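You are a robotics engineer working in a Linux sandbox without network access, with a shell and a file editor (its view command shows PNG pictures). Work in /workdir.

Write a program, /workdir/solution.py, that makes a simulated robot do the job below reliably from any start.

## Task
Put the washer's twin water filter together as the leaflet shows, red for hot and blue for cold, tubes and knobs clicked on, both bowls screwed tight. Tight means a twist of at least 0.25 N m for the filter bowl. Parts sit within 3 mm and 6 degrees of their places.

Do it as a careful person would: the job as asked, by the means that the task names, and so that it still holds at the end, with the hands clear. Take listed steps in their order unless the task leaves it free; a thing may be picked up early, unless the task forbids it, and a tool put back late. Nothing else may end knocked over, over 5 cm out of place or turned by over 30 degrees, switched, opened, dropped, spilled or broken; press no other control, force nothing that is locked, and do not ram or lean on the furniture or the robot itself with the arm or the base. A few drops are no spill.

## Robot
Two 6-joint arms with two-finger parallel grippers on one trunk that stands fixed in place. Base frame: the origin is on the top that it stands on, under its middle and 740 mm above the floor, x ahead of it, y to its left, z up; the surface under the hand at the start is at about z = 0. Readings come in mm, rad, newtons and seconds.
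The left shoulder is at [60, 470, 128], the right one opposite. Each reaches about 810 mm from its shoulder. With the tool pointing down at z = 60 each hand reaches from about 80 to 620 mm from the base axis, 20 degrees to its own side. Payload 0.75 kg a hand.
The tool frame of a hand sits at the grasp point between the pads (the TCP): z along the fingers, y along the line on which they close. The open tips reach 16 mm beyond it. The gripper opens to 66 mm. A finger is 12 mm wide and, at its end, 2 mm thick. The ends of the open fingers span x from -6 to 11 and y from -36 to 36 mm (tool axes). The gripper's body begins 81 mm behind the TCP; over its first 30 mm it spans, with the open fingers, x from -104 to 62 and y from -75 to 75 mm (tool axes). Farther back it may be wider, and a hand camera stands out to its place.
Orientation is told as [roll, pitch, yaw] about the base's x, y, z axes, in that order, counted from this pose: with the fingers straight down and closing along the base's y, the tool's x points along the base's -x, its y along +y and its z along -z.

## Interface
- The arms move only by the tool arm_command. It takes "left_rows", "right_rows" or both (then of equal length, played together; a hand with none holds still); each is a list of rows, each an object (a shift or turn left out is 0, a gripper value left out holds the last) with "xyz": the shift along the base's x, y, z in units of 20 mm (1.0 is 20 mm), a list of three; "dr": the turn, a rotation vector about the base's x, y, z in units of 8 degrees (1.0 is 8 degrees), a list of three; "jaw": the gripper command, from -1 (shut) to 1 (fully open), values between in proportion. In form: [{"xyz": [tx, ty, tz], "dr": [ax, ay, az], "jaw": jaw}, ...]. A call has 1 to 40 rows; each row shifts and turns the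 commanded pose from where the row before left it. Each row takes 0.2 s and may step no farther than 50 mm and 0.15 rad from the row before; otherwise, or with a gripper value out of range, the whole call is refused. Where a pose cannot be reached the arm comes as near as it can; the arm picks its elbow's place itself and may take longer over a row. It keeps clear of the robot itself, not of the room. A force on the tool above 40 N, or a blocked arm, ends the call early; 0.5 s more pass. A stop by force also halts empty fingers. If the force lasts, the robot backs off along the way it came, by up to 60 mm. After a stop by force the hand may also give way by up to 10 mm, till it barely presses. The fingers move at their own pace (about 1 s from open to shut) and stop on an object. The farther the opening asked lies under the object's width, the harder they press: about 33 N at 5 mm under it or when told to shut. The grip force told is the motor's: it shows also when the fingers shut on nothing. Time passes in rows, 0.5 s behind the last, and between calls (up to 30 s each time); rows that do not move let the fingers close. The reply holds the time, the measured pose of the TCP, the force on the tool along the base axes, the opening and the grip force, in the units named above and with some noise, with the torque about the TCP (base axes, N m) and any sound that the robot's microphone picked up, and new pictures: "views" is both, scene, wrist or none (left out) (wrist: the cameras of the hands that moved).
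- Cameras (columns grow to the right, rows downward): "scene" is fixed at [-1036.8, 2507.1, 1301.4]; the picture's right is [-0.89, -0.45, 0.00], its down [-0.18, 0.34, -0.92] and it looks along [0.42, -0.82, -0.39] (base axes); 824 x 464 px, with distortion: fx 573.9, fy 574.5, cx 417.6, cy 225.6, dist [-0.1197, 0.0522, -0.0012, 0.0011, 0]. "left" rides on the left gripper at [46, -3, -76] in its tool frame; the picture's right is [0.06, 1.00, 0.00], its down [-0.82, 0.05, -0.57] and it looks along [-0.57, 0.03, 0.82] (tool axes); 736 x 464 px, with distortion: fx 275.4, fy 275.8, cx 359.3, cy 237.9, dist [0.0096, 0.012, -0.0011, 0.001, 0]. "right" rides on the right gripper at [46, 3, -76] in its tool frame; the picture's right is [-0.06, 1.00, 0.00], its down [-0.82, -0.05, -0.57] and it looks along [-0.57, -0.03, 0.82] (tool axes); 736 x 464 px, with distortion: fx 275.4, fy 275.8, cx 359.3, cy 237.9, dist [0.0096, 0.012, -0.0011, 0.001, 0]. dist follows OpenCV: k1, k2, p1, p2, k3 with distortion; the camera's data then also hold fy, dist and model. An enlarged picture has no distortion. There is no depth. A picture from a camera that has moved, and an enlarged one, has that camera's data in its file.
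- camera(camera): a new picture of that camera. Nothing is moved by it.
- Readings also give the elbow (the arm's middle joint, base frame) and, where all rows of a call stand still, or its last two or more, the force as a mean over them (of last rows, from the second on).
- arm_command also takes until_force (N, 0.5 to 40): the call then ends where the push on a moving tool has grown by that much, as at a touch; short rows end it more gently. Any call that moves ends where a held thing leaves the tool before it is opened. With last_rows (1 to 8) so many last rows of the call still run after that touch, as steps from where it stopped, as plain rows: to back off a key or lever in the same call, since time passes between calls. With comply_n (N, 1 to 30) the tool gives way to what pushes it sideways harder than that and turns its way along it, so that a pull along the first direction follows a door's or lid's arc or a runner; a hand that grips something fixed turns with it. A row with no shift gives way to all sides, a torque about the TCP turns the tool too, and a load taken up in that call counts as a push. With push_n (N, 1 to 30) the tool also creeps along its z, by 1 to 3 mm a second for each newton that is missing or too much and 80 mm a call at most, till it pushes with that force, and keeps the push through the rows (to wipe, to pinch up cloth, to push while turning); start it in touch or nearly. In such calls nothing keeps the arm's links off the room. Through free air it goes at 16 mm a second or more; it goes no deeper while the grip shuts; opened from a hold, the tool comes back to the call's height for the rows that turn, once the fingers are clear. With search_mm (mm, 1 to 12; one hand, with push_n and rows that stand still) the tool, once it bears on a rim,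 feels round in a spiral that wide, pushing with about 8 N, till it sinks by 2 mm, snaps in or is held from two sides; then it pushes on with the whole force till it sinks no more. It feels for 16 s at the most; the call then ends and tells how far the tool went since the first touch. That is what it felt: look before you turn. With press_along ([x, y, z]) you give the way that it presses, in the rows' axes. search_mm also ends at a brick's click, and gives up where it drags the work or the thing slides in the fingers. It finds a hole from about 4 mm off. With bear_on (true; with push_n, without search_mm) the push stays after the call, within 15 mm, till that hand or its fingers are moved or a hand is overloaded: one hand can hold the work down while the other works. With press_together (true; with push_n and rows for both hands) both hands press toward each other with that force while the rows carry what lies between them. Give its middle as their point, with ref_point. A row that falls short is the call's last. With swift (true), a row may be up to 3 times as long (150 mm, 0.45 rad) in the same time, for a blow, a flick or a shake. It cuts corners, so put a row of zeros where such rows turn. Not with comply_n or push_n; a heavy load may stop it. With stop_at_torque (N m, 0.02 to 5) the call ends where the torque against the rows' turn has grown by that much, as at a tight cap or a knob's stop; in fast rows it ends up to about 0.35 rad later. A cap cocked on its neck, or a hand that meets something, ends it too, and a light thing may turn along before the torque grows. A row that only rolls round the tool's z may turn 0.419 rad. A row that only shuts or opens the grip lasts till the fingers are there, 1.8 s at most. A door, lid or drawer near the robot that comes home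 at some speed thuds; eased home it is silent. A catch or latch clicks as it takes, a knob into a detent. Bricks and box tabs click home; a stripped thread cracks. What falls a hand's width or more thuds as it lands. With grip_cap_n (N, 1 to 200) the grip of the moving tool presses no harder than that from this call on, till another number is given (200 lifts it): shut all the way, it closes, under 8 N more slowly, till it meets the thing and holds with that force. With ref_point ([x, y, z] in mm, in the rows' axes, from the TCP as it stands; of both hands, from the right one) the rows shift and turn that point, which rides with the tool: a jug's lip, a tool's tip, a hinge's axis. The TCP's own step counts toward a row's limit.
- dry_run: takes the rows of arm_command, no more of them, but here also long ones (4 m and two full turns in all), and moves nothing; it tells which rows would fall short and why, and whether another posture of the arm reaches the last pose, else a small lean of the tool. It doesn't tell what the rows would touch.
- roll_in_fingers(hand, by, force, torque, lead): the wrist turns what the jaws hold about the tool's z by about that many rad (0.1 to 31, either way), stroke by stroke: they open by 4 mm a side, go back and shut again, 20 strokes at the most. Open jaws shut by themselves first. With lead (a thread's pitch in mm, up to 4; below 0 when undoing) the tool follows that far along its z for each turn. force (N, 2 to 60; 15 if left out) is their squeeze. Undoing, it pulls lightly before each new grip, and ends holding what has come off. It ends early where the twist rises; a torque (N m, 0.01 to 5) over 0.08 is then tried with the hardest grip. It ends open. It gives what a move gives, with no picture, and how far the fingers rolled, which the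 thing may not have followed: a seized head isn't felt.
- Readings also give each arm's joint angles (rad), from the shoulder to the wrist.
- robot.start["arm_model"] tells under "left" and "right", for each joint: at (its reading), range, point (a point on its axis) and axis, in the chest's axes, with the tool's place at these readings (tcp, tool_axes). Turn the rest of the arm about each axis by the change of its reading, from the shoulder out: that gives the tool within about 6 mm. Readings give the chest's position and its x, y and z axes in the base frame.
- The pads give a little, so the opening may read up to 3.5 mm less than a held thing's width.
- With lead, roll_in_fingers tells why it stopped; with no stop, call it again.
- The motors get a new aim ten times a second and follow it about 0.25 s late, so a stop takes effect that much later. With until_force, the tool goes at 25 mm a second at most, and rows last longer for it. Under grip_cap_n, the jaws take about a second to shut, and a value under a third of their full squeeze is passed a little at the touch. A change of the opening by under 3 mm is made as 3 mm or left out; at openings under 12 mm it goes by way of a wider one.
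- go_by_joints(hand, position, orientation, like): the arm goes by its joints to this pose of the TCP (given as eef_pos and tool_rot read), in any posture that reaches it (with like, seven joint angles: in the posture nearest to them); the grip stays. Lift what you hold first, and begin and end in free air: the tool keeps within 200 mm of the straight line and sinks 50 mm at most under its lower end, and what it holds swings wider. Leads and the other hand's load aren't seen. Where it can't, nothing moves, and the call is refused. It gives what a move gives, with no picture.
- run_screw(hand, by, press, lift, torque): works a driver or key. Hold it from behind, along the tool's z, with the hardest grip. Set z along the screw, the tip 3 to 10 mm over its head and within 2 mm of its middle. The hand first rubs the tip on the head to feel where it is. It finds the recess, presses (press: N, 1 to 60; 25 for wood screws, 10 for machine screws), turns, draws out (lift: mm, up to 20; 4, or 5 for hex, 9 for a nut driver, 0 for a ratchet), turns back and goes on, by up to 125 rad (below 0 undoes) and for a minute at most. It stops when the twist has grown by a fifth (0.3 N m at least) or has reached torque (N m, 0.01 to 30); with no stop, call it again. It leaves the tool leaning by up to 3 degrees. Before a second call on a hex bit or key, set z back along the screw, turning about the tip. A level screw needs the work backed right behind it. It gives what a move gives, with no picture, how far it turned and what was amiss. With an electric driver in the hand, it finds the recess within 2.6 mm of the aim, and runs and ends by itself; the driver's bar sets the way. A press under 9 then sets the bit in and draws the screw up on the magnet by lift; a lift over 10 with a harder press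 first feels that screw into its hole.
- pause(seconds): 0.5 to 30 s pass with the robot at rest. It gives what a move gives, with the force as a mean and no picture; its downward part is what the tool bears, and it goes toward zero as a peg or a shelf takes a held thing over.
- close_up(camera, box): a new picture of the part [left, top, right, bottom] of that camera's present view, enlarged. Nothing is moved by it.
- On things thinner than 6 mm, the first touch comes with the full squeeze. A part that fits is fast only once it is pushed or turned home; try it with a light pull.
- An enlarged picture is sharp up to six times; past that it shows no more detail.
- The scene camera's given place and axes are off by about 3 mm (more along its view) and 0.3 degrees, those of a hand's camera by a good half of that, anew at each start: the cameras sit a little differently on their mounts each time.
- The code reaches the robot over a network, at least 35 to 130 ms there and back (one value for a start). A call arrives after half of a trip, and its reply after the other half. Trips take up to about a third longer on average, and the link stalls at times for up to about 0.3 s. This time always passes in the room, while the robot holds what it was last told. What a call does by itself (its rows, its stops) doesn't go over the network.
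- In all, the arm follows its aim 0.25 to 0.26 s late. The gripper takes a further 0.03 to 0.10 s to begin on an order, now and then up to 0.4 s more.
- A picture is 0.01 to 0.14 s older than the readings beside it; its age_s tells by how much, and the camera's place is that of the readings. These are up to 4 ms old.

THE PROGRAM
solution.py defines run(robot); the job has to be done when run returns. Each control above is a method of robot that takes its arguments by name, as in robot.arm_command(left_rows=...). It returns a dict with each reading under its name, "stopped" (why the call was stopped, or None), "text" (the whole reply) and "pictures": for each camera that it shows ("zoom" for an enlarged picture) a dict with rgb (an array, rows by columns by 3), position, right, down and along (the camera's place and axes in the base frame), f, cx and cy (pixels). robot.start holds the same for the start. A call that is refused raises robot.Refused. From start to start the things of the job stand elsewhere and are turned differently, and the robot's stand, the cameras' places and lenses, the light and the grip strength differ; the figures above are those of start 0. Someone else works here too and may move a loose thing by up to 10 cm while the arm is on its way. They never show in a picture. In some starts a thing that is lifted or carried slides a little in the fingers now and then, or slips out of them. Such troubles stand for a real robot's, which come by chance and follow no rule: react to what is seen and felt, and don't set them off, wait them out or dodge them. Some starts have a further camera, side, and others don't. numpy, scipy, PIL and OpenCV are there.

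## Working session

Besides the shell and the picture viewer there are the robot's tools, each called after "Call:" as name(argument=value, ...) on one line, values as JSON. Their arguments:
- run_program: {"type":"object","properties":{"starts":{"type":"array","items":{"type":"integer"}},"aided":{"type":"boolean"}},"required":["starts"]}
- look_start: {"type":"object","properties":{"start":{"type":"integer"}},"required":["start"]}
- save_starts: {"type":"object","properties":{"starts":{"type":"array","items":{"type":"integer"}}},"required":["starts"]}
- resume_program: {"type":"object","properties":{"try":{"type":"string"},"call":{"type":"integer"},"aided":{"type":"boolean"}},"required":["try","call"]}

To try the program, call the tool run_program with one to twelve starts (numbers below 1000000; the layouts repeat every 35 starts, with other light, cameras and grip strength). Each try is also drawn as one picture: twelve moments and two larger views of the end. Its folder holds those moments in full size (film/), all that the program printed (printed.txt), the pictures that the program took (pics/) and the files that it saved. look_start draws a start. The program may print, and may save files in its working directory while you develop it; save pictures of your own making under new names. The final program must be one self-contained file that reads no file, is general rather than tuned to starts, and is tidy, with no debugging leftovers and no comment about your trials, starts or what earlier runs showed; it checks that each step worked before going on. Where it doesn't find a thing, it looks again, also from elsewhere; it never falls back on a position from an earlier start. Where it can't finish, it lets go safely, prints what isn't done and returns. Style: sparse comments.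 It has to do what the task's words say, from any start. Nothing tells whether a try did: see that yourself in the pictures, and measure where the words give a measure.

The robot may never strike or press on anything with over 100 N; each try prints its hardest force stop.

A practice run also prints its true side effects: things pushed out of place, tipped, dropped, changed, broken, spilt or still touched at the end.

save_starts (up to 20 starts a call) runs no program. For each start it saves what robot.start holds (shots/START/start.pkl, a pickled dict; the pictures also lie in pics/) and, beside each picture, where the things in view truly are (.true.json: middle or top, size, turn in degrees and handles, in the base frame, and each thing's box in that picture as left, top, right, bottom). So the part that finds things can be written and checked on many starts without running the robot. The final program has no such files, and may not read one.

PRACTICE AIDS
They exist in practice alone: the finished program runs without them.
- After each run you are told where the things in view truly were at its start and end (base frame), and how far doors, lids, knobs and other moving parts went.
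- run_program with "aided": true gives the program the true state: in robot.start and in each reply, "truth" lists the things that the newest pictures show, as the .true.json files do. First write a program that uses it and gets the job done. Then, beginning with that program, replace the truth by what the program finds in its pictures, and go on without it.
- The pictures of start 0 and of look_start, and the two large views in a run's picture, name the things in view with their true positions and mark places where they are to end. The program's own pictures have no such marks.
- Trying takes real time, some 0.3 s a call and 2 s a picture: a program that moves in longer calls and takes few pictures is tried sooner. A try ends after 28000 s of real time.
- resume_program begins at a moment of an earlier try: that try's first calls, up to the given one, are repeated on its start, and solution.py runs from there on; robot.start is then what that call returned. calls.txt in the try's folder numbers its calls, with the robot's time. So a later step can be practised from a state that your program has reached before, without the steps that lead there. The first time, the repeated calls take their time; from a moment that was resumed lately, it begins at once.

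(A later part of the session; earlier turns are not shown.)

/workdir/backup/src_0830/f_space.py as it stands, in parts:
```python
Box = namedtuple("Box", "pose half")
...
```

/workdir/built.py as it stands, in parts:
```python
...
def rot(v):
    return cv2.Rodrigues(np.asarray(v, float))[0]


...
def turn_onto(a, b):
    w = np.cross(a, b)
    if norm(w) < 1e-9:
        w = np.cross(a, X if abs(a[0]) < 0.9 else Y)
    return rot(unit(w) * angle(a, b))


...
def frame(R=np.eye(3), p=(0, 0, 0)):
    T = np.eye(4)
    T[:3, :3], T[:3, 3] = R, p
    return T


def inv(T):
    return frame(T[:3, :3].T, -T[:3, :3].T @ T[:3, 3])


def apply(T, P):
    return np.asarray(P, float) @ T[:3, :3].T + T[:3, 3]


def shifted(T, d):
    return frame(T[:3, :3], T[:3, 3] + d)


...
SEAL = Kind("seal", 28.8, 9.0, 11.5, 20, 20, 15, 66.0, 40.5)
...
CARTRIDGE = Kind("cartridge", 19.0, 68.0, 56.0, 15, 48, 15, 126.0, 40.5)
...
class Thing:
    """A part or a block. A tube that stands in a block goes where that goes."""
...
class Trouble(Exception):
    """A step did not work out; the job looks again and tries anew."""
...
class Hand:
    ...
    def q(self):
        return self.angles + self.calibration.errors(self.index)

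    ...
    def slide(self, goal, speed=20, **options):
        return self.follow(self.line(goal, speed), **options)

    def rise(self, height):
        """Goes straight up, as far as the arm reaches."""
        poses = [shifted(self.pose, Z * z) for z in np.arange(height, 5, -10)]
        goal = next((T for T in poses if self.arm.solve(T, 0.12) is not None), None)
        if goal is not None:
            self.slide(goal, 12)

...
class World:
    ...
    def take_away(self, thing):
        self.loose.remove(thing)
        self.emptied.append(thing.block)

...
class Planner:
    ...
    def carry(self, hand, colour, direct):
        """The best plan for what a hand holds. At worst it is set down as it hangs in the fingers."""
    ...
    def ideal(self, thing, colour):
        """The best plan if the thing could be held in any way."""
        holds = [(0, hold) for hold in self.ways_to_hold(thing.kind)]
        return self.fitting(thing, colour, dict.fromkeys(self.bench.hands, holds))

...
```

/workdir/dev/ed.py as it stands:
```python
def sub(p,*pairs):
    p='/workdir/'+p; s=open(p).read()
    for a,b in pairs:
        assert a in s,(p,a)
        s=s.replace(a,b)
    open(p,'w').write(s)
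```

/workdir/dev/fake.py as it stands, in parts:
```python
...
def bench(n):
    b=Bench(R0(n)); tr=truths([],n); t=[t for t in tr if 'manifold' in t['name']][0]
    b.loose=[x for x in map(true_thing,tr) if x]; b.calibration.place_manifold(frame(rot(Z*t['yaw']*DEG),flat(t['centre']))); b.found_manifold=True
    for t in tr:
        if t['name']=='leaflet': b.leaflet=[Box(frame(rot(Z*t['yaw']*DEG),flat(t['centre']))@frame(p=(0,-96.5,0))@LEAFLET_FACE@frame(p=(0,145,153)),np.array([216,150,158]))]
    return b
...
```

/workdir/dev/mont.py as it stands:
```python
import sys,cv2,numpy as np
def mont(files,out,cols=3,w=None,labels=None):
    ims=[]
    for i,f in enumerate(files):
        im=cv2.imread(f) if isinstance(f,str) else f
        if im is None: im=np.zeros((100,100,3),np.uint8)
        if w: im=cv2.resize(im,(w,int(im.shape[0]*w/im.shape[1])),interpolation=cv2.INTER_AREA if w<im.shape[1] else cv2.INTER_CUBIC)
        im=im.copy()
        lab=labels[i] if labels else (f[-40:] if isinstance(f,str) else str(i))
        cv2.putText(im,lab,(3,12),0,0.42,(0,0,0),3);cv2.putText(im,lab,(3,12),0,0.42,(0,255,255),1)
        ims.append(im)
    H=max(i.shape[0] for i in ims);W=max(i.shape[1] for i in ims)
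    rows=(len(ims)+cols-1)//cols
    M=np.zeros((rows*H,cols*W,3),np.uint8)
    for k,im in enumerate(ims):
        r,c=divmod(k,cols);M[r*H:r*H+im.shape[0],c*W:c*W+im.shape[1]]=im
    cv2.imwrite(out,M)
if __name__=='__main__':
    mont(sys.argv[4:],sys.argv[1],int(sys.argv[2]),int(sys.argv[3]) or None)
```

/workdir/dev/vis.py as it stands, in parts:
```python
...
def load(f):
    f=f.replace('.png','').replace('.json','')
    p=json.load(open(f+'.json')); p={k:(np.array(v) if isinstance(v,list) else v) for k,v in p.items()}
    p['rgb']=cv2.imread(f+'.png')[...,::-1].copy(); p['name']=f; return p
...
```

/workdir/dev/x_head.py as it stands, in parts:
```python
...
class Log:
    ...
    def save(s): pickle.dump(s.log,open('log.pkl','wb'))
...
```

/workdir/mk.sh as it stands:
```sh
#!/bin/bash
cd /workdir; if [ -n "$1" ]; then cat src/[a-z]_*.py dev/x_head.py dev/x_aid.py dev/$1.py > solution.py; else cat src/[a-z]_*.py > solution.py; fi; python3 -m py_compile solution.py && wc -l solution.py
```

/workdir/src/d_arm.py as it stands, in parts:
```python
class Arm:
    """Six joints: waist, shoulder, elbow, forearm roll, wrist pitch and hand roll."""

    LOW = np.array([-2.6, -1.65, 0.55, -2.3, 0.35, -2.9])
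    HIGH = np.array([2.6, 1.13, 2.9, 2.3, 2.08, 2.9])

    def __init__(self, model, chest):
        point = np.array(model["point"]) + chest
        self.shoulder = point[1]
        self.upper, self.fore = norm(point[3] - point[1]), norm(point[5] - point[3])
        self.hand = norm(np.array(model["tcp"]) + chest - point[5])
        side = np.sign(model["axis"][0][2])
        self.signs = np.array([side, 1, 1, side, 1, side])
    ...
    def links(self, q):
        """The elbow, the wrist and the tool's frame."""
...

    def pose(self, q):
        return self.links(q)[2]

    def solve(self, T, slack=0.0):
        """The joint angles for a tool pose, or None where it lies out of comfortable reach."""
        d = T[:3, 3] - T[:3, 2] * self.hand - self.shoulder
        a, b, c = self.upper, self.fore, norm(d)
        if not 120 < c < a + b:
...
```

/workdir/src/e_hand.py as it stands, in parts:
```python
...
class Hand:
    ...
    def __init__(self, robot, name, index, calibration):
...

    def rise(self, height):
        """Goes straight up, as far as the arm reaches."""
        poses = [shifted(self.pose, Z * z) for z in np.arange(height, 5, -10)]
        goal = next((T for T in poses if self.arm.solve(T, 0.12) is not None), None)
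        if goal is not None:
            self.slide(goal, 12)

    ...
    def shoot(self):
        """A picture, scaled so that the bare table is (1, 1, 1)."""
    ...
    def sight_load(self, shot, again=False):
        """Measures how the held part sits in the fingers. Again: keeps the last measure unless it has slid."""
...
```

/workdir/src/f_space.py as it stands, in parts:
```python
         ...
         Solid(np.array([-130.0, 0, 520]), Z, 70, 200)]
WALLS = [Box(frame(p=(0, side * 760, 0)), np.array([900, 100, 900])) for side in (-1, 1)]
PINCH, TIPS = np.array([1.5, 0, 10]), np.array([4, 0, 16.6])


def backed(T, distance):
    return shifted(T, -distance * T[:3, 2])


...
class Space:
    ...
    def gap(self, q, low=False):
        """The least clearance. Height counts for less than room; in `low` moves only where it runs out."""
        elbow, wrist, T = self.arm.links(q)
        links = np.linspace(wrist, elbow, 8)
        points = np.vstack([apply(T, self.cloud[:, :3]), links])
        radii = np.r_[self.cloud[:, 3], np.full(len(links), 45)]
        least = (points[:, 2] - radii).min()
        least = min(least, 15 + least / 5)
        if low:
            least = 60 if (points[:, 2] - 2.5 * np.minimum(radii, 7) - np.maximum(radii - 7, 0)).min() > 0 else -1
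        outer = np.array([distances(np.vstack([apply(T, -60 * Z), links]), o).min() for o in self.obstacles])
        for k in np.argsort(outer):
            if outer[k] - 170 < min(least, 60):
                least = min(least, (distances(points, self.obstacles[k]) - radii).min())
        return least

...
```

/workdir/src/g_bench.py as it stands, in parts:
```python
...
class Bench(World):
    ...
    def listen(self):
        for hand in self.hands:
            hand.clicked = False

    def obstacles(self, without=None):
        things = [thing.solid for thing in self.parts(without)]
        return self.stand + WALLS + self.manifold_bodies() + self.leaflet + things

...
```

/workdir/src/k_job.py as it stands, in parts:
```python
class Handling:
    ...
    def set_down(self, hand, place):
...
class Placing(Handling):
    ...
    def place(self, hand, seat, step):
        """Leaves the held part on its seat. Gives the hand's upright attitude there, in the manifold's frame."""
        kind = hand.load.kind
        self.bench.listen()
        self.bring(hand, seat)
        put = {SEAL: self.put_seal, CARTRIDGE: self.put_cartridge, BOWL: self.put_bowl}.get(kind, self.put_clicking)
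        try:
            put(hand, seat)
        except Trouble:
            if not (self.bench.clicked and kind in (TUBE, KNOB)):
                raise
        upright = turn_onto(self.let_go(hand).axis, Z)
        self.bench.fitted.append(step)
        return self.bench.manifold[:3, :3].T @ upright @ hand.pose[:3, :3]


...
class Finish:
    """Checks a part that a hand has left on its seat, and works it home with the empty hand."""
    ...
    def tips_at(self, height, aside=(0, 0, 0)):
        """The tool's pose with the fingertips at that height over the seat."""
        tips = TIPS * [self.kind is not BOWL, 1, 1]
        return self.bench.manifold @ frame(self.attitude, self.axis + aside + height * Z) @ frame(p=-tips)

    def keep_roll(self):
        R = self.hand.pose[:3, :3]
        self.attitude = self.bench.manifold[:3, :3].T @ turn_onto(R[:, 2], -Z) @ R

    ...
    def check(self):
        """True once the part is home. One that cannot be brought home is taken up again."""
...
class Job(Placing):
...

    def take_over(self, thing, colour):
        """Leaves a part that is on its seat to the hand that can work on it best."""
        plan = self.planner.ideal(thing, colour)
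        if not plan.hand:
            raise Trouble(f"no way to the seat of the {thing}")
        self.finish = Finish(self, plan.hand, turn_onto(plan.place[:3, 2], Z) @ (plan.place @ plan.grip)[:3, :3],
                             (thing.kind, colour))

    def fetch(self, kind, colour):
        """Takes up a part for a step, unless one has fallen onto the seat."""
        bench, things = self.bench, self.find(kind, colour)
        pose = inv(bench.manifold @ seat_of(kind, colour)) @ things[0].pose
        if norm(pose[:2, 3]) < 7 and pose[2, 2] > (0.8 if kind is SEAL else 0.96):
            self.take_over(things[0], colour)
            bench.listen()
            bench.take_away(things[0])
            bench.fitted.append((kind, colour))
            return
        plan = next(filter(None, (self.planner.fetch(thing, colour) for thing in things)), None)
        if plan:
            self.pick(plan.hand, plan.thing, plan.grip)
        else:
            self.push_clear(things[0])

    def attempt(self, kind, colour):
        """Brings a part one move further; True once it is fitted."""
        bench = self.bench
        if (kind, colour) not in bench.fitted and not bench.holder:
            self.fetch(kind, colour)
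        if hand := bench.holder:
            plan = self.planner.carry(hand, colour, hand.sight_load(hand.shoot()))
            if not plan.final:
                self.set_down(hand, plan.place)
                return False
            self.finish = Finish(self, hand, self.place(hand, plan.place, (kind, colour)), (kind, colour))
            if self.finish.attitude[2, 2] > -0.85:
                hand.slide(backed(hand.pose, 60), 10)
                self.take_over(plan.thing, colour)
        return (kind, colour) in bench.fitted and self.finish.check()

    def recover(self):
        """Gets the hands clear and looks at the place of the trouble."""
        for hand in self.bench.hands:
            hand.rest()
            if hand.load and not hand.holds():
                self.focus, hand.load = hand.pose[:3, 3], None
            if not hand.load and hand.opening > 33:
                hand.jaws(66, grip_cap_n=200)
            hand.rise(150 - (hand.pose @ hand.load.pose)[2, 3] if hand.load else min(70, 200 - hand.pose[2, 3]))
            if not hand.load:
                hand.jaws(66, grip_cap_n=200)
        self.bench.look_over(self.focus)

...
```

```bash
cd /workdir && ls runs/042_start312 runs/042_start312/film | head -50; sed -n 50,56p runs/042_start312/calls.txt | cut -c1-400; cd dev; ./r <<'E'
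from vis import *
L=pickle.load(open('/workdir/runs/042_start312/log.pkl','rb'))
for i in (51,52,53,54): print(i,L[i][2]['text'][:1500]); print()
E
```

```text
runs/042_start312:
calls.txt
ck143.pkl
ck183.pkl
ck213.pkl
ck249.pkl
ck280.pkl
ck319.pkl
ck344.pkl
ck364.pkl
ck37.pkl
ck391.pkl
ck413.pkl
ck496.pkl
ck515.pkl
ck57.pkl
ck581.pkl
ck606.pkl
ck625.pkl
ck655.pkl
ck694.pkl
film
film.png
log.pkl
pics
printed.txt
rec.pkl
solution.py
trace.txt

runs/042_start312/film:
00_0s.png
01_38s.png
02_90s.png
03_139s.png
04_193s.png
05_267s.png
06_368s.png
07_511s.png
08_725s.png
09_854s.png
10_1000s.png
11_1158s.png
50 99.9 s arm_command
51 101.7 s arm_command
52 102.5 s arm_command
53 105.1 s arm_command
54 108.1 s arm_command
55 108.9 s arm_command
56 110.7 s arm_command
51 clock: 101.7
left_eef_pos: [294.2, 457.2, 302.6]
left_tool_rot: [-0.033, 0.0, 0.004]
left_force: [0.6, 0.0, 0.4]
left_wrist_torque: [0.02, -0.04, -0.05]
left_grip_width: 65.9
left_grasp_force: 0.1
left_joint angles: [0.026, -0.382, 0.0, 1.703, 0.033, 1.819, 0.037]
left_elbow: [3.9, 470.9, 428.8]
right_eef_pos: [201.5, -284.7, 231.3]
right_tool_rot: [-0.017, 0.0, -0.37]
right_force: [3.3, 4.3, 2.8]
right_wrist_torque: [-0.07, 0.1, -0.01]
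right_grip_width: 65.9
right_grasp_force: 0.0
right_joint angles: [0.922, -0.405, 0.0, 1.963, -0.005, 1.6, 1.292]
right_elbow: [22.0, -520.9, 426.9]
right joints allow a turn about the tool's z of: [1.745, -4.363]
chest position: [0.1, 0.0, 128.1]
chest axes: [[1.0, 0.0, 0.0], [0.0, 1.0, 0.0], [0.0, 0.0, 1.0]]

52 clock: 102.5
left_eef_pos: [294.2, 457.2, 302.6]
left_tool_rot: [-0.033, 0.0, 0.004]
left_force: [0.3, 0.4, 0.0]
left_mean force: [0.05, 0.07, -0.07]
left_wrist_torque: [-0.01, -0.03, 0.01]
left_grip_width: 65.9
left_grasp_force: 0.0
left_joint angles: [0.026, -0.382, 0.0, 1.703, 0.033, 1.819, 0.037]
left_elbow: [3.9, 470.9, 428.8]
right_eef_pos: [201.7, -285.1, 231.3]
right_tool_rot: [-0.016, -0.004, -0.372]
right_force: [3.1, 3.1, 3.1]
right_mean force: [2.94, 3.47, 2.76]
right_wrist_torque: [-0.1, 0.11, 0.01]
right_grip_width: 65.9
right_grasp_force: 0.0
right_joint angles: [0.923, -0.408, 0.0, 1.965, -0.007, 1.599, 1.293]
right_elbow: [21.1, -520.9, 427.2]
right joints allow a turn about the tool's z of: [1.745, -4.363]
chest position: [0.1, 0.0, 128.1]
chest axes: [[1.0, 0.0, 0.0], [0.0, 1.0, 0.0], [0.0, 0.0, 1.0]]

53 clock: 105.1
left_eef_pos: [294.2, 457.1, 302.6]
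left_tool_rot: [-0.033, 0.0, 0.004]
left_force: [2.0, -0.9, -1.0]
left_wrist_torque: [0.0, -0.02, -0.03]
left_grip_width: 65.9
left_grasp_force: 0.0
left_joint angles: [0.026, -0.382, 0.0, 1.703, 0.033, 1.819, 0.037]
left_elbow: [3.9, 470.9, 428.8]
right_eef_pos: [189.5, -333.2, 217.7]
right_tool_rot: [0.03, -0.08, 0.541]
right_force: [1.7, -0.4, -1.9]
right_wrist_torque: [0.04, -0.1, 0.02]
right_grip_width: 65.9
right_grasp_force: 0.0
right_joint angles: [0.805, -0.628, 0.0, 2.162, 0.007, 1.522, 0.262]
right_elbow: [-29.0, -561.8, 405.8]
right joints allow a turn about the tool's z of: [2.618, -3.316]
the right upper arm leant on something, up to 35 N
chest position: [0.1, 0.0, 128.1]
chest axes: [[1.0, -0.0001, 0.0], [0.0001, 1.0, 0.0], [0.0, 0.0, 1.0]]
stops so far: 1
stopped in row 9 (right hand): the arm was blocked; the commanded pose is now the measured one

54 clock: 108.1
left_eef_pos: [294.1, 457.2, 302.7]
left_tool_rot: [-0.033, 0.0, 0.004]
left_force: [0.6, 1.1, 0.0]
left_wrist_torque: [0.04, -0.05, 0.01]
left_grip_width: 65.9
left_grasp_force: 0.1
left_joint angles: [0.026, -0.382, 0.0, 1.703, 0.033, 1.819, 0.037]
left_elbow: [3.9, 470.9, 428.8]
right_eef_pos: [243.6, -319.3, 226.3]
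right_tool_rot: [0.045, 0.012, 2.04]
right_force: [-2.8, -3.0, -3.2]
right_wrist_torque: [0.13, -0.11, -0.04]
right_grip_width: 65.9
right_grasp_force: 0.0
right_joint angles: [0.689, -0.37, 0.0, 1.953, -0.002, 1.606, -1.351]
right_elbow: [19.1, -504.0, 429.1]
right joints allow a turn about the tool's z of: [4.363, -1.571]
chest position: [0.1, 0.0, 128.1]
chest axes: [[1.0, 0.0, 0.0], [0.0, 1.0, 0.0], [0.0, 0.0, 1.0]]
stops so far: 1
```

View /workdir/runs/042_start312/film/02_90s.png

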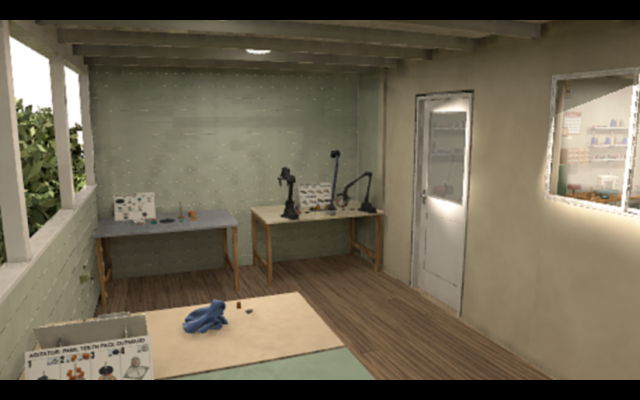

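```bash
cd /workdir && ls runs/042_start312/pics | head -5; ls shots | tr '\n' ' '; ls shots/32/pics
```

```text
000_left.json
000_left.png
000_right.json
000_right.png
000_scene.json
0 1 10 11 12 13 14 15 16 17 18 19 2 20 21 22 23 24 25 26 27 28 29 3 30 31 32 33 34 4 5 6 7 8 9 000_left.json
000_left.png
000_left.true.json
000_right.json
000_right.png
000_right.true.json
000_scene.json
000_scene.png
000_scene.true.json
000_side.json
000_side.png
000_side.true.json
```

```bash
cd /workdir/dev && ./r <<'E'
from vis import *
import json
from PIL import Image
tiles=[]
for d in ('042_start312','040_start243','040_start213','040_start237'):
    f=f'/workdir/runs/{d}/pics/000_scene'
    j=json.load(open(f+'.json')); im=np.array(Image.open(f+'.png').convert('RGB'))
    T=frame(np.c_[j['right'],j['down'],j['along']],j['position'])
    K=np.array([[j['f'],0,j['cx']],[0,j.get('fy',j['f']),j['cy']],[0,0,1]]); dist=np.array(j.get('dist',[0]*5),float)
    def pr(P): return cv2.projectPoints(apply(inv(T),np.atleast_2d(P)),np.zeros(3),np.zeros(3),K,dist)[0][:,0]
    c=pr([0,-500,100])[0]; s=4
    x0,y0=int(c[0]-110),int(c[1]-90)
    M=np.float32([[s,0,-x0*s],[0,s,-y0*s]]); t=cv2.warpAffine(im,M,(220*s,200*s),flags=cv2.INTER_CUBIC)
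    for y,col in((-600,(255,0,0)),(-700,(0,255,0))):
      for z in (0,-740):
        P=np.c_[np.arange(-300,701,100),np.full(11,y),np.full(11,z)]
        for p,Q in zip((pr(P)-[x0,y0])*s,P): cv2.circle(t,tuple(int(v) for v in p),4 if Q[0]==0 else 2,col,-1)
    print(d,j['position']); tiles.append(t)
Image.fromarray(np.vstack([np.hstack(tiles[:2]),np.hstack(tiles[2:])])).save('/tmp/m.png')
E
```

```text
042_start312 [-4556.2, 1849.9, 1044.6]
040_start243 [-94.3, 0.1, 650.6]
040_start213 [-2775.1, 2131.0, 1211.0]
040_start237 [-726.4, 2109.9, 953.8]
```

View /tmp/m.png

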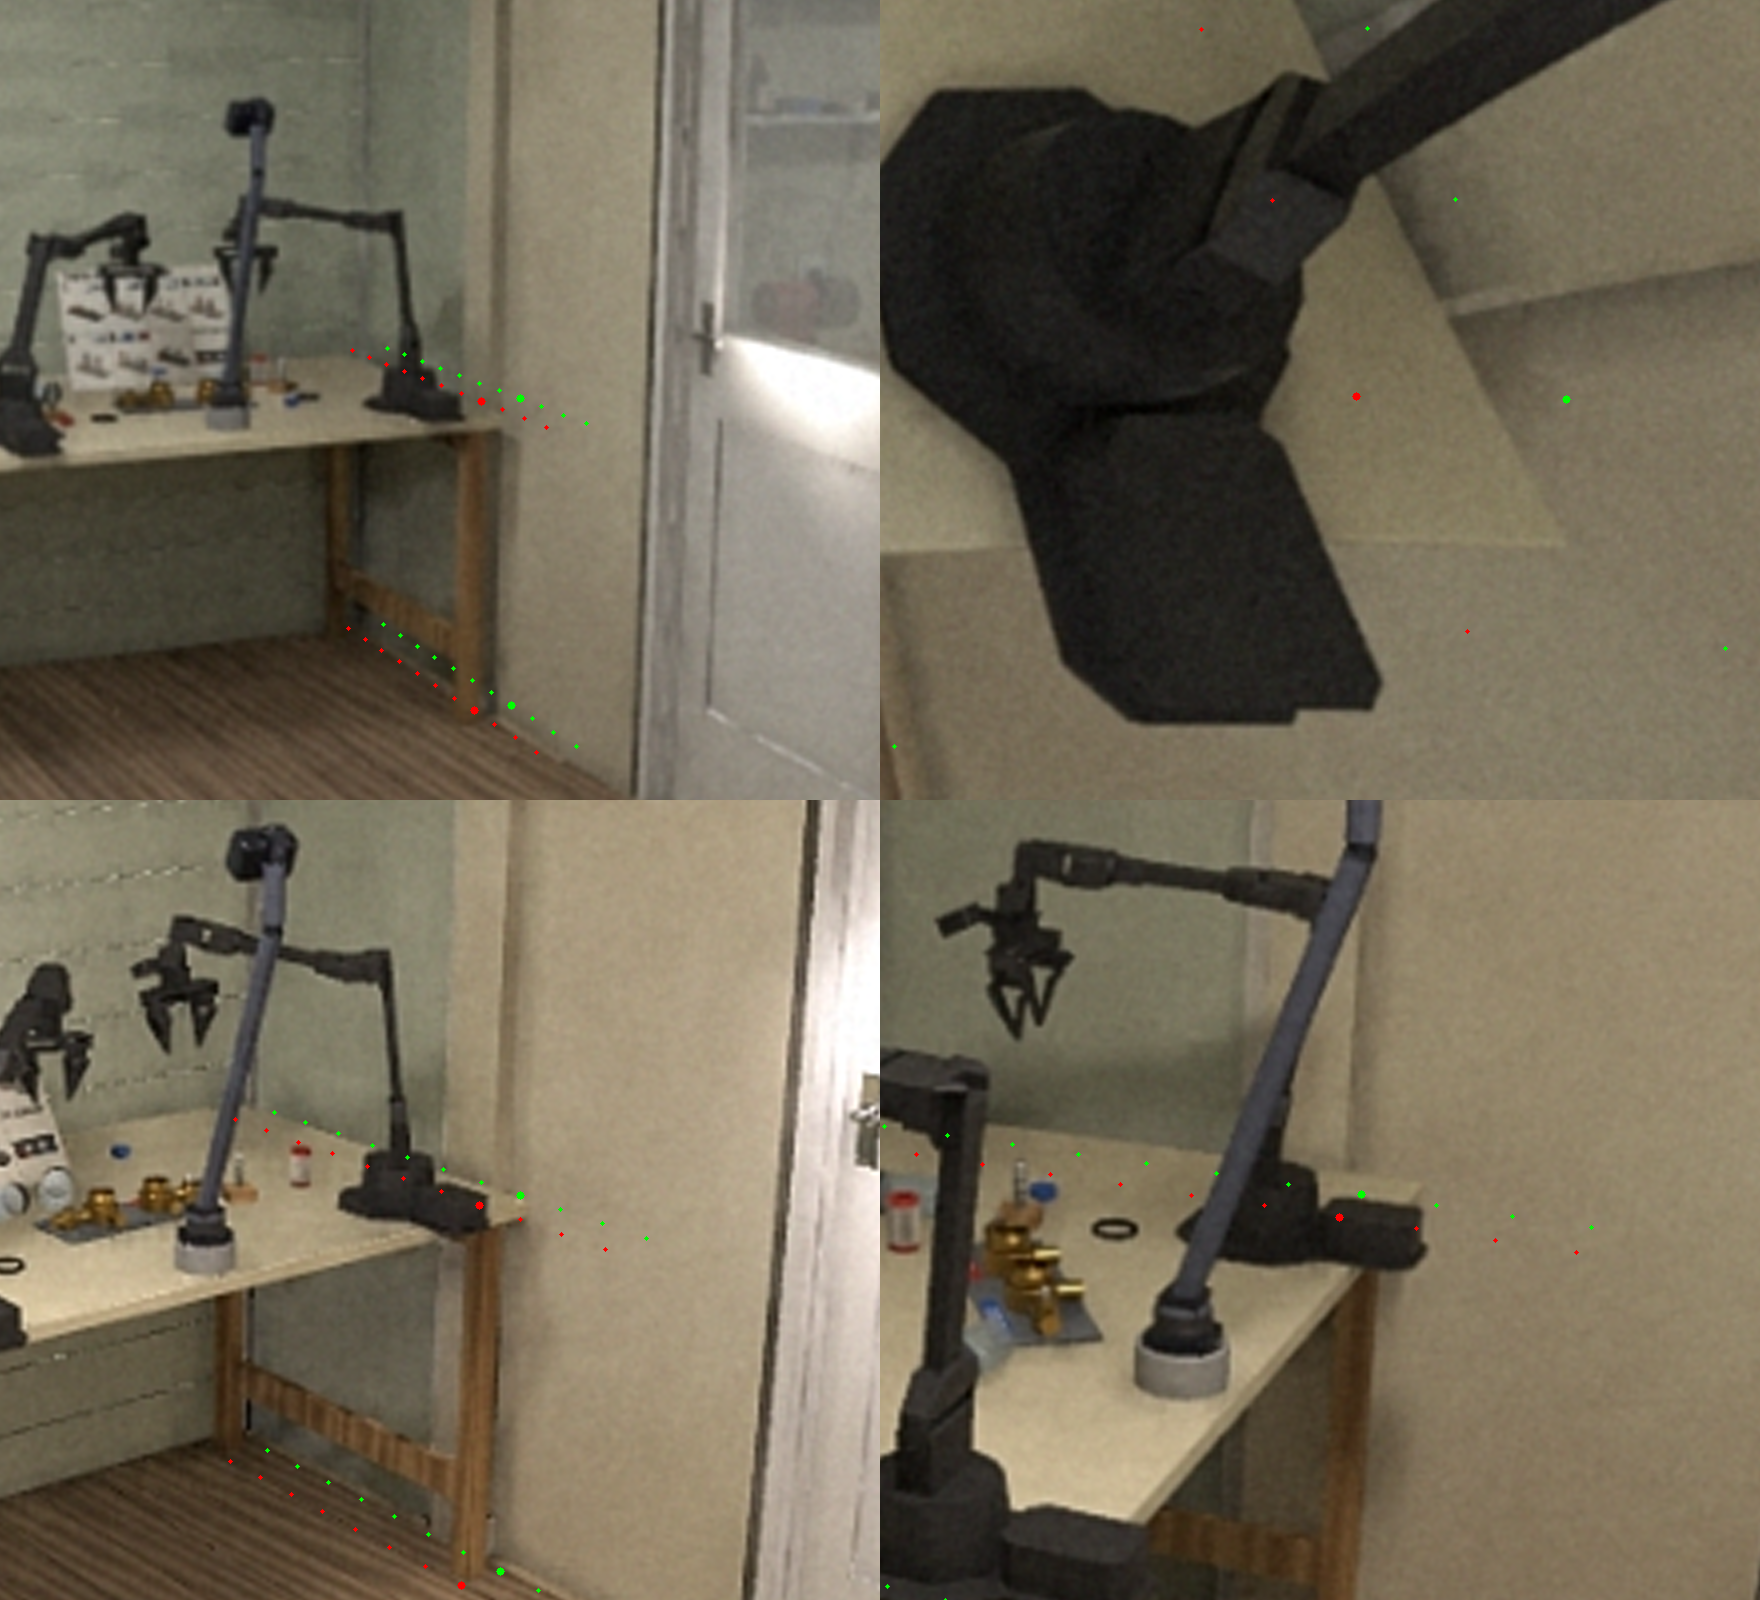

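```bash
cd /workdir && cp -r src backup/src_042 && cd dev && ./r <<'E'
from ed import sub
sub('src/d_arm.py',("HIGH = np.array([2.6, 1.13, 2.9,","HIGH = np.array([2.6, 1.13, 2.57,"),
("""    def pose(self, q):
        return self.links(q)[2]
""","""    def pose(self, q):
        return self.links(q)[2]

    def corner(self, q):
        \"\"\"The bend of the upper arm, behind the elbow.\"\"\"
        return self.shoulder + rot(Z * q[0]) @ [np.sin(q[1]), 0, np.cos(q[1])] * self.upper * np.cos(self.crook)
"""))
sub('src/f_space.py',("""WALLS = [Box(frame(p=(0, side * 760, 0)), np.array([900, 100, 900])) for side in (-1, 1)]
""","""WALLS = [Box(frame(p=(0, side * 760, 0)), np.array([900, 100, 900])) for side in (-1, 1)]
PILLAR = Box(frame(p=(-100, -700, 0)), np.array([300, 100, 900]))
"""),
("""        links = np.linspace(wrist, elbow, 8)
""","""        links = np.vstack([np.linspace(wrist, elbow, 8), self.arm.corner(q)])
"""),
("np.full(len(links), 45)]","[45] * 8, 28]"))
sub('src/g_bench.py',("self.stand + WALLS + self","self.stand + WALLS + [PILLAR] + self"))
sub('src/k_job.py',('''    def take_over(self, thing, colour):
        """Leaves a part that is on its seat to the hand that can work on it best."""
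        plan = self.planner.ideal(thing, colour)
        if not plan.hand:
            raise Trouble(f"no way to the seat of the {thing}")
        self.finish = Finish(self, plan.hand, turn_onto(plan.place[:3, 2], Z) @ (plan.place @ plan.grip)[:3, :3],
                             (thing.kind, colour))
''','''    def take_over(self, kind, colour):
        """Leaves a part that is on its seat to the hand that can work best over the middle of that seat."""
        plan = self.planner.ideal(Thing(CARTRIDGE if kind is SEAL else kind, colour, frame()), colour)
        if not plan.hand:
            raise Trouble(f"no way to the seat of the {kind.name}")
        self.finish = Finish(self, plan.hand, (plan.place @ plan.grip)[:3, :3], (kind, colour))
'''),
("""            self.take_over(things[0], colour)
            bench.listen()
            bench.take_away(things[0])
            bench.fitted.append((kind, colour))
""","""            bench.listen()
            bench.take_away(things[0])
            bench.fitted.append((kind, colour))
"""),
("""        if (kind, colour) not in bench.fitted and not bench.holder:
            self.fetch(kind, colour)
        if hand := bench.holder:
""","""        if (kind, colour) not in bench.fitted and not bench.holder:
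            self.fetch(kind, colour)
        if (kind, colour) in bench.fitted:
            self.take_over(kind, colour)
        elif hand := bench.holder:
"""),
("""            if self.finish.attitude[2, 2] > -0.85:
                hand.slide(backed(hand.pose, 60), 10)
                self.take_over(plan.thing, colour)
""","""            if not self.finish.handy():
                hand.slide(backed(hand.pose, 60), 10) if hand.pose[2, 2] > -0.85 else hand.rise(60)
                self.take_over(kind, colour)
"""),
("""    def keep_roll(self):
""","""    def handy(self):
        return self.attitude[2, 2] < -0.85 and self.hand.arm.solve(self.tips_at(self.top + 30), 0.05) is not None

    def keep_roll(self):
"""))
E
grep -n "def check" -A32 ../src/k_job.py | tail -34; cat /tmp/f1a.txt /tmp/f1b.txt
```

```text
--
384:    def check(self):
385-        """True once the part is home. One that cannot be brought home is taken up again."""
386-        kind = self.kind
387-        turned, fast = self.screw() if kind is BOWL else (0, True)
388-        for tries in range(4):
389-            thing, high = self.inspect()
390-            if kind is BOWL:
391-                home = fast and (high < 3 if thing else turned > 15)
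392-            else:
393-                home = self.bench.clicked if kind in (TUBE, KNOB) else high < (1.5 if tries < 2 else 3)
394-            if home:
395-                self.hover()
396-                return True
397-            if not thing:
398-                self.bench.fitted.remove(self.step)
399-                raise Trouble(f"the {kind.name} has left its seat")
400-            rides = kind is SEAL and self.face(thing)[2] > NECK_TOP + (-1.5 if tries else 1)
401-            if rides or kind is BOWL or (tries == 3 and kind is not SEAL):
402-                break
403-            self.push_home(thing, tries > 0)
404-        else:
405-            return False
406-        if kind is BOWL:
407-            self.unscrew(turned + 6 if fast else 0)
408-        self.take_up(thing)
409-        return False
410-
411-
412-class Job(Placing):
413-    def __init__(self, robot):
414-        super().__init__(robot)
415-        self.finish = None
416-
0 s:L0(40) s:R0(10) t:L0(-7) t:R0(-7) c:R0>(67)L0(-7) c:L15(12) b:L60>(87)L0(-7) b:R60>(73)R0(-7) k:? k:R0(2) 10s
2 s:L0(6) s:R0(6) t:L0(-7) t:R0(-7) c:R0>(86)L0(-7) c:L15(12) b:L60>(63)L0(-7) b:R45>(55)R0(-7) k:L0(11) k:R0(-6) 10s
4 s:L0(6) s:R0(6) t:L0(-7) t:R0(-7) c:L45>(67)L0(-7) c:[0.87]L15(17) b:L90_(136)L45>(54)L0(-7) b:R60>(74)[0.75]R0(-5) k:L0(-6) k:R0(-6) 17s
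6 s:R0(7) s:L0(7) t:R0(-6) t:L0(-6) c:R0(-6) c:[0.75]L0(8) b:R45>(58)R0(-6) b:L45>(82)[0.65]L0(4) k:L0>(56)R0(-5) k:R0>(59)L0(-4) 10s
8 s:L0(7) s:R0(6) t:L0(-7) t:R0(-7) c:[0.79]R15(26) c:R15(9) b:R60>(76)[0.84]L0(-7) b:R60>(59)R0(-7) k:L0(-6) k:R0(-6) 9s
10 s:L0(7) s:R0(6) t:L0(-6) t:R0(-7) c:[0.80]R0(3) c:L0>(84)R0(-6) b:L0(-6) b:R105_(119)R60>(56)R0(-7) k:L0(-5) k:R0(-5) 10s
12 s:L0(6) s:R0(6) t:L0(-7) t:R0(-7) c:[0.83]R15(17) c:L15(11) b:L45>(59)L0(-7) b:R60>(70)R0(-7) k:L0(-5) k:R15(14) 7s
14 s:L0(7) s:R0(8) t:L0(-6) t:R0(-7) c:[0.71]R15(35) c:L15(11) b:L60>(58)L0(-6) b:R60>(61)R0(-7) k:L0(-6) k:R0(-6) 7s
16 s:L0(7) s:R0(9) t:L0(-7) t:R0(-7) c:[0.85]R15(18) c:L0>(54)R0(-7) b:R90_(144)R60>(75)[0.89]L0(-7) b:R60>(75)R0(-7) k:L0(-6) k:R0(-6) 14s
18 s:L0(6) s:R15(27) t:R0(-5) t:? c:L0(-7) c:L0>(87)R0(-3) b:L60>(57)L0(-7) b:R60>(65)R0(-7) k:L0(-6) k:? 9s
20 s:L0(9) s:L0(7) t:R0(-7) t:L0(-6) c:R0(-7) c:L0(-6) b:L45>(119)R15>(49)R0(-7) b:L60>(58)L0(-6) k:L15>(90)R0(4) k:R0>(102)L0(7) 14s
22 s:R0>(69)L0(8) s:L0(11) t:[0.90]R30(32) t:L0(-4) c:R0>(57)L0(-5) c:L0(1) b:R45>(71)L0(-5) b:R45>(71)L0(-4) k:L0(-5) k:R0>(58)L0(-3) 9s
24 s:L0(6) s:R0(6) t:L0(-7) t:R0(-7) c:R0(-5) c:R15(9) b:R45>(61)R0(-5) b:R60>(89)R0(-7) k:? k:? 6s
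26 s:L0(9) s:R0(6) t:L0(-7) t:R0(-7) c:[0.86]R15(20) c:[0.77]L15(30) b:L45>(56)L0(-6) b:R60>(63)R0(-7) k:L0(-4) k:R0(-5) 7s
28 s:L0(8) s:L0(7) t:R0(-6) t:L0(-6) c:R0(-6) c:L0(-6) b:L45>(135)R0(-6) b:L60>(69)L0(-6) k:[0.73]L0(24) k:L15(9) 8s
30 s:L0(7) s:R0(8) t:L0(-6) t:R0(-5) c:[0.72]R15(29) c:L0(-7) b:L90_(125)L60>(62)[0.73]L0(-2) b:R60>(134)[0.60]R0(9) k:L0(-4) k:R0(-5) 21s
32 s:R0(7) s:L0(7) t:R0(-6) t:L0(-6) c:R0(-5) c:L0(-6) b:L60>(122)R15>(46)R0(-6) b:L45>(56)L0(-6) k:L15>(94)R0(5) k:L45(63) 20s
34 s:L0(6) s:R0(6) t:L0(-7) t:R0(-7) c:R0>(65)L0(-7) c:[0.83]L15(19) b:L105_(123)L60>(57)L0(-7) b:R60>(64)R0(-7) k:L0(-6) k:R0(-4) 16s
1 s:L0(8) s:R0(6) t:L0(-7) t:R0(-7) c:[0.63]R15(47) c:L15(11) b:L45>(55)L0(-7) b:R60>(64)R0(-7) k:L0(-6) k:R0(-6) 8s
3 s:R0(7) s:? t:R0(-6) t:L0(-6) c:R0(-6) c:L0(-6) b:R90_(133)R45>(56)R0(-6) b:L45>(61)[0.84]L0(-6) k:L15>(70)R0(0) k:R15>(75)L0(0) 31s
5 s:L0(6) s:R0(7) t:L0(-7) t:R0(-6) c:[0.79]R15(21) c:L15(11) b:L60>(71)L0(-7) b:R60>(58)R0(-6) k:L0(-5) k:R0(-6) 7s
7 s:L0(6) s:L15(29) t:L0(-7) t:R0(-7) c:R0>(67)L0(-7) c:L15(12) b:L60>(64)L0(-7) b:L45>(93)[0.78]R0(-6) k:L0(-5) k:R0(-6) 11s
9 s:L0(6) s:[0.85]R0(13) t:L0(-7) t:R15(9) c:L0(-5) c:[0.76]L0(7) b:L45>(58)L0(-7) b:R45>(88)[0.65]L0(4) k:L15(20) k:R0(-6) 8s
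11 s:L0(6) s:R0(6) t:L0(-6) t:R0(-7) c:[0.73]R0(11) c:[0.72]L15(38) b:L105_(123)L60>(58)L0(-7) b:R60>(73)R0(-7) k:L0(-7) k:R0(-4) 13s
13 s:R0(8) s:? t:L0(-7) t:R0(-7) c:L15(12) c:[0.61]L15(49) b:L45>(70)L0(-7) b:R60>(87)R0(-7) k:? k:R0(-6) 7s
15 s:L0(6) s:R0(9) t:L0(-7) t:R0(-5) c:[0.87]R15(19) c:[0.79]L15(23) b:L60>(60)L0(-7) b:R60>(62)R0(-7) k:L0(-5) k:R0(-6) 8s
17 s:L0(6) s:R0(6) t:L0(-7) t:R0(-7) c:R0>(65)L0(-6) c:[0.76]L0(8) b:L90_(119)L60>(57)L0(-7) b:R60>(65)[0.75]R0(-4) k:L0(-6) k:R0(-6) 22s
19 s:L0(6) s:R0(6) t:L0(-7) t:R0(-7) c:[0.76]R0(8) c:L0>(61)R0(-7) b:L60>(104)[0.66]R0(4) b:R60>(59)R0(-7) k:L0(-6) k:R0(-6) 8s
21 s:R0(15) s:? t:R0(-6) t:L0(-7) c:R0(-6) c:L0(-7) b:R45>(57)R0(-6) b:L60>(65)L0(-7) k:L0>(117)R0(0) k:[0.78]R0(8) 8s
23 s:[0.82]R15(37) s:? t:L0(-7) t:R0(-7) c:[0.85]L0(-3) c:L15>(73)R15(9) b:L60>(94)[0.78]L0(-6) b:R45>(78)[0.60]R0(7) k:L0(-4) k:R0(-6) 7s
25 s:L0(6) s:? t:L0(-7) t:[0.86]R0(-4) c:R0>(53)L0(-7) c:[0.84]L0(0) b:L90_(120)L60>(59)L0(-7) b:R60>(96)[0.75]L0(-3) k:L0(-6) k:R0(-5) 13s
27 s:R0(9) s:[0.89]L15(41) t:R0(-5) t:[0.76]L15(23) c:R0(-5) c:R15(12) b:R60>(70)R0(-5) b:R60>(73)R0(-4) k:L15>(68)R0(-1) k:R0(-4) 9s
29 s:R0(7) s:? t:[0.88]R0(-5) t:L0(-6) c:R15(10) c:L0(-6) b:L45>(96)[0.58]L0(12) b:L60>(65)L0(-5) k:? k:R0>(52)L0(-4) 7s
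31 s:R0(7) s:L0(6) t:R0(-6) t:L0(-6) c:R15(9) c:L15(10) b:L60>(60)L0(-5) b:L45>(58)L0(-6) k:L0(6) k:R0>(74)L0(-6) 8s
33 s:L0(8) s:? t:R0(-6) t:L0(-6) c:R15(11) c:L0(-6) b:R60>(120)L105_(130)[0.75]L0(-2) b:L60>(58)L0(-6) k:L15>(71)R0(5) k:R0>(74)L0(-2) 21s
```

```bash
cd /workdir/dev && python3 - <<'E'
import re
p='/workdir/src/k_job.py'; s=open(p).read()
a=s.index('    def attempt(self, kind, colour):'); b=s.index('    def recover(self):')
s=s[:a]+'''    def attempt(self, kind, colour):
        """Brings a part one move further; True once it is fitted."""
        bench, step = self.bench, (kind, colour)
        if step not in bench.fitted and not bench.holder:
            self.fetch(kind, colour)
        if step in bench.fitted:
            return self.take_over(kind, colour).check()
        if not (hand := bench.holder):
            return False
        plan = self.planner.carry(hand, colour, hand.sight_load(hand.shoot()))
        if not plan.final:
            self.set_down(hand, plan.place)
            return False
        finish = Finish(self, hand, self.place(hand, plan.place, step), step)
        if finish.handy():
            return finish.check()
        hand.rise(60, -hand.pose[:3, 2])
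        return False

'''+s[b:]
s=s.replace('''        self.finish = Finish(self, plan.hand, (plan.place''','''        return Finish(self, plan.hand, (plan.place''')
s=s.replace('''    def __init__(self, robot):
        super().__init__(robot)
        self.finish = None

    def prepare''','''    """The steps in their order, each tried anew after trouble."""

    def prepare''')
open(p,'w').write(s)
E
./r <<'E'
from ed import sub
sub('src/e_hand.py',('''    def rise(self, height):
        """Goes straight up, as far as the arm reaches."""
        poses = [shifted(self.pose, Z * z)''','''    def rise(self, height, way=Z):
        """Goes straight up, or another way, as far as the arm reaches."""
        poses = [shifted(self.pose, way * z)'''))
E
cd /workdir && ./mk.sh all && cd dev && (python3 fake.py $(seq 0 2 34) > /tmp/f2a.txt & python3 fake.py $(seq 1 2 34) > /tmp/f2b.txt; wait); for x in a b; do diff <(sed 's/ [0-9]*s$//; s/([-0-9]*)//g' /tmp/f1$x.txt) <(sed 's/ [0-9]*s$//; s/([-0-9]*)//g' /tmp/f2$x.txt); done
```

```text
2307 solution.py
1c1
< 0 s:L0 s:R0 t:L0 t:R0 c:R0>L0 c:L15 b:L60>L0 b:R60>R0 k:? k:R0
---
> 0 s:L30>L0 s:R0 t:L0 t:R0 c:R0>L0 c:L15 b:L60>L0 b:R60>R0 k:? k:R0
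4c4
< 6 s:R0 s:L0 t:R0 t:L0 c:R0 c:[0.75]L0 b:R45>R0 b:L45>[0.65]L0 k:L0>R0 k:R0>L0
---
> 6 s:R0 s:L0 t:R0 t:L0 c:R0 c:L15 b:R45>R0 b:L45>[0.65]L0 k:L0>R0 k:R15>L0
6c6
< 10 s:L0 s:R0 t:L0 t:R0 c:[0.80]R0 c:L0>R0 b:L0 b:R105_R60>R0 k:L0 k:R0
---
> 10 s:L0 s:R0 t:L0 t:R0 c:[0.80]R0 c:L0>R0 b:L0 b:R105_R60>R0 k:L0 k:R15
8,10c8,10
< 14 s:L0 s:R0 t:L0 t:R0 c:[0.71]R15 c:L15 b:L60>L0 b:R60>R0 k:L0 k:R0
< 16 s:L0 s:R0 t:L0 t:R0 c:[0.85]R15 c:L0>R0 b:R90_R60>[0.89]L0 b:R60>R0 k:L0 k:R0
< 18 s:L0 s:R15 t:R0 t:? c:L0 c:L0>R0 b:L60>L0 b:R60>R0 k:L0 k:?
---
> 14 s:L0 s:R15 t:L0 t:R0 c:[0.71]R15 c:L15 b:L60>L0 b:R60>R0 k:L0 k:R0
> 16 s:L0 s:R15 t:L0 t:R0 c:[0.85]R15 c:L15>R0 b:R90_R60>[0.89]L0 b:R60>R0 k:L0 k:R0
> 18 s:L0 s:R15 t:R0 t:? c:L0 c:L15>R0 b:L60>L0 b:R60>R0 k:L0 k:?
12,14c12,14
< 22 s:R0>L0 s:L0 t:[0.90]R30 t:L0 c:R0>L0 c:L0 b:R45>L0 b:R45>L0 k:L0 k:R0>L0
< 24 s:L0 s:R0 t:L0 t:R0 c:R0 c:R15 b:R45>R0 b:R60>R0 k:? k:?
< 26 s:L0 s:R0 t:L0 t:R0 c:[0.86]R15 c:[0.77]L15 b:L45>L0 b:R60>R0 k:L0 k:R0
---
> 22 s:R15>L0 s:L15 t:[0.90]R30 t:L0 c:R0>L0 c:L0 b:R45>L0 b:R45>L0 k:L0 k:R15>L0
> 24 s:L0 s:R0 t:L0 t:R0 c:R15 c:R15 b:R45>R0 b:R60>R0 k:? k:?
> 26 s:L15 s:R0 t:L0 t:R0 c:[0.86]R15 c:[0.77]L15 b:L45>L0 b:R60>R0 k:L0 k:R0
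17c17
< 32 s:R0 s:L0 t:R0 t:L0 c:R0 c:L0 b:L60>R15>R0 b:L45>L0 k:L15>R0 k:L45
---
> 32 s:R0 s:L0 t:R0 t:L0 c:R0 c:L0 b:R90_R60>R0 b:L45>L0 k:L30>R0 k:L45>L0
1c1
< 1 s:L0 s:R0 t:L0 t:R0 c:[0.63]R15 c:L15 b:L45>L0 b:R60>R0 k:L0 k:R0
---
> 1 s:L15 s:R0 t:L0 t:R0 c:[0.63]R15 c:L15 b:L45>L0 b:R60>R0 k:L0 k:R0
4,9c4,9
< 7 s:L0 s:L15 t:L0 t:R0 c:R0>L0 c:L15 b:L60>L0 b:L45>[0.78]R0 k:L0 k:R0
< 9 s:L0 s:[0.85]R0 t:L0 t:R15 c:L0 c:[0.76]L0 b:L45>L0 b:R45>[0.65]L0 k:L15 k:R0
< 11 s:L0 s:R0 t:L0 t:R0 c:[0.73]R0 c:[0.72]L15 b:L105_L60>L0 b:R60>R0 k:L0 k:R0
< 13 s:R0 s:? t:L0 t:R0 c:L15 c:[0.61]L15 b:L45>L0 b:R60>R0 k:? k:R0
< 15 s:L0 s:R0 t:L0 t:R0 c:[0.87]R15 c:[0.79]L15 b:L60>L0 b:R60>R0 k:L0 k:R0
< 17 s:L0 s:R0 t:L0 t:R0 c:R0>L0 c:[0.76]L0 b:L90_L60>L0 b:R60>[0.75]R0 k:L0 k:R0
---
> 7 s:L0 s:L15 t:L0 t:R0 c:R15>L0 c:L15 b:L60>L0 b:L45>[0.78]R0 k:L0 k:R0
> 9 s:L0 s:[0.85]R0 t:L0 t:R15 c:L0 c:[0.76]L0 b:L45>L0 b:R60>[0.65]L0 k:L30 k:R0
> 11 s:L0 s:R0 t:L0 t:R0 c:[0.73]R0 c:[0.72]L15 b:L105_L60>L0 b:R60>R0 k:L0 k:R15
> 13 s:R0 s:? t:L0 t:R15 c:L15 c:[0.61]L15 b:L45>L0 b:R60>R0 k:? k:R0
> 15 s:L0 s:R15 t:L0 t:R15 c:[0.87]R15 c:[0.79]L15 b:L60>L0 b:R60>R0 k:L0 k:R0
> 17 s:L0 s:R0 t:L0 t:R0 c:R15>L0 c:[0.76]L0 b:L90_L60>L0 b:R60>[0.75]R0 k:L0 k:R0
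12,13c12,13
< 23 s:[0.82]R15 s:? t:L0 t:R0 c:[0.85]L0 c:L15>R15 b:L60>[0.78]L0 b:R45>[0.60]R0 k:L0 k:R0
< 25 s:L0 s:? t:L0 t:[0.86]R0 c:R0>L0 c:[0.84]L0 b:L90_L60>L0 b:R60>[0.75]L0 k:L0 k:R0
---
> 23 s:[0.82]R15 s:? t:L0 t:R0 c:[0.85]L0 c:L15>R15 b:L60>[0.78]L0 b:R60>[0.60]R0 k:L0 k:R0
> 25 s:L0 s:? t:L0 t:[0.86]R0 c:R0>L0 c:[0.84]L0 b:L90_L60>L0 b:R60>[0.75]L0 k:L0 k:R15
```

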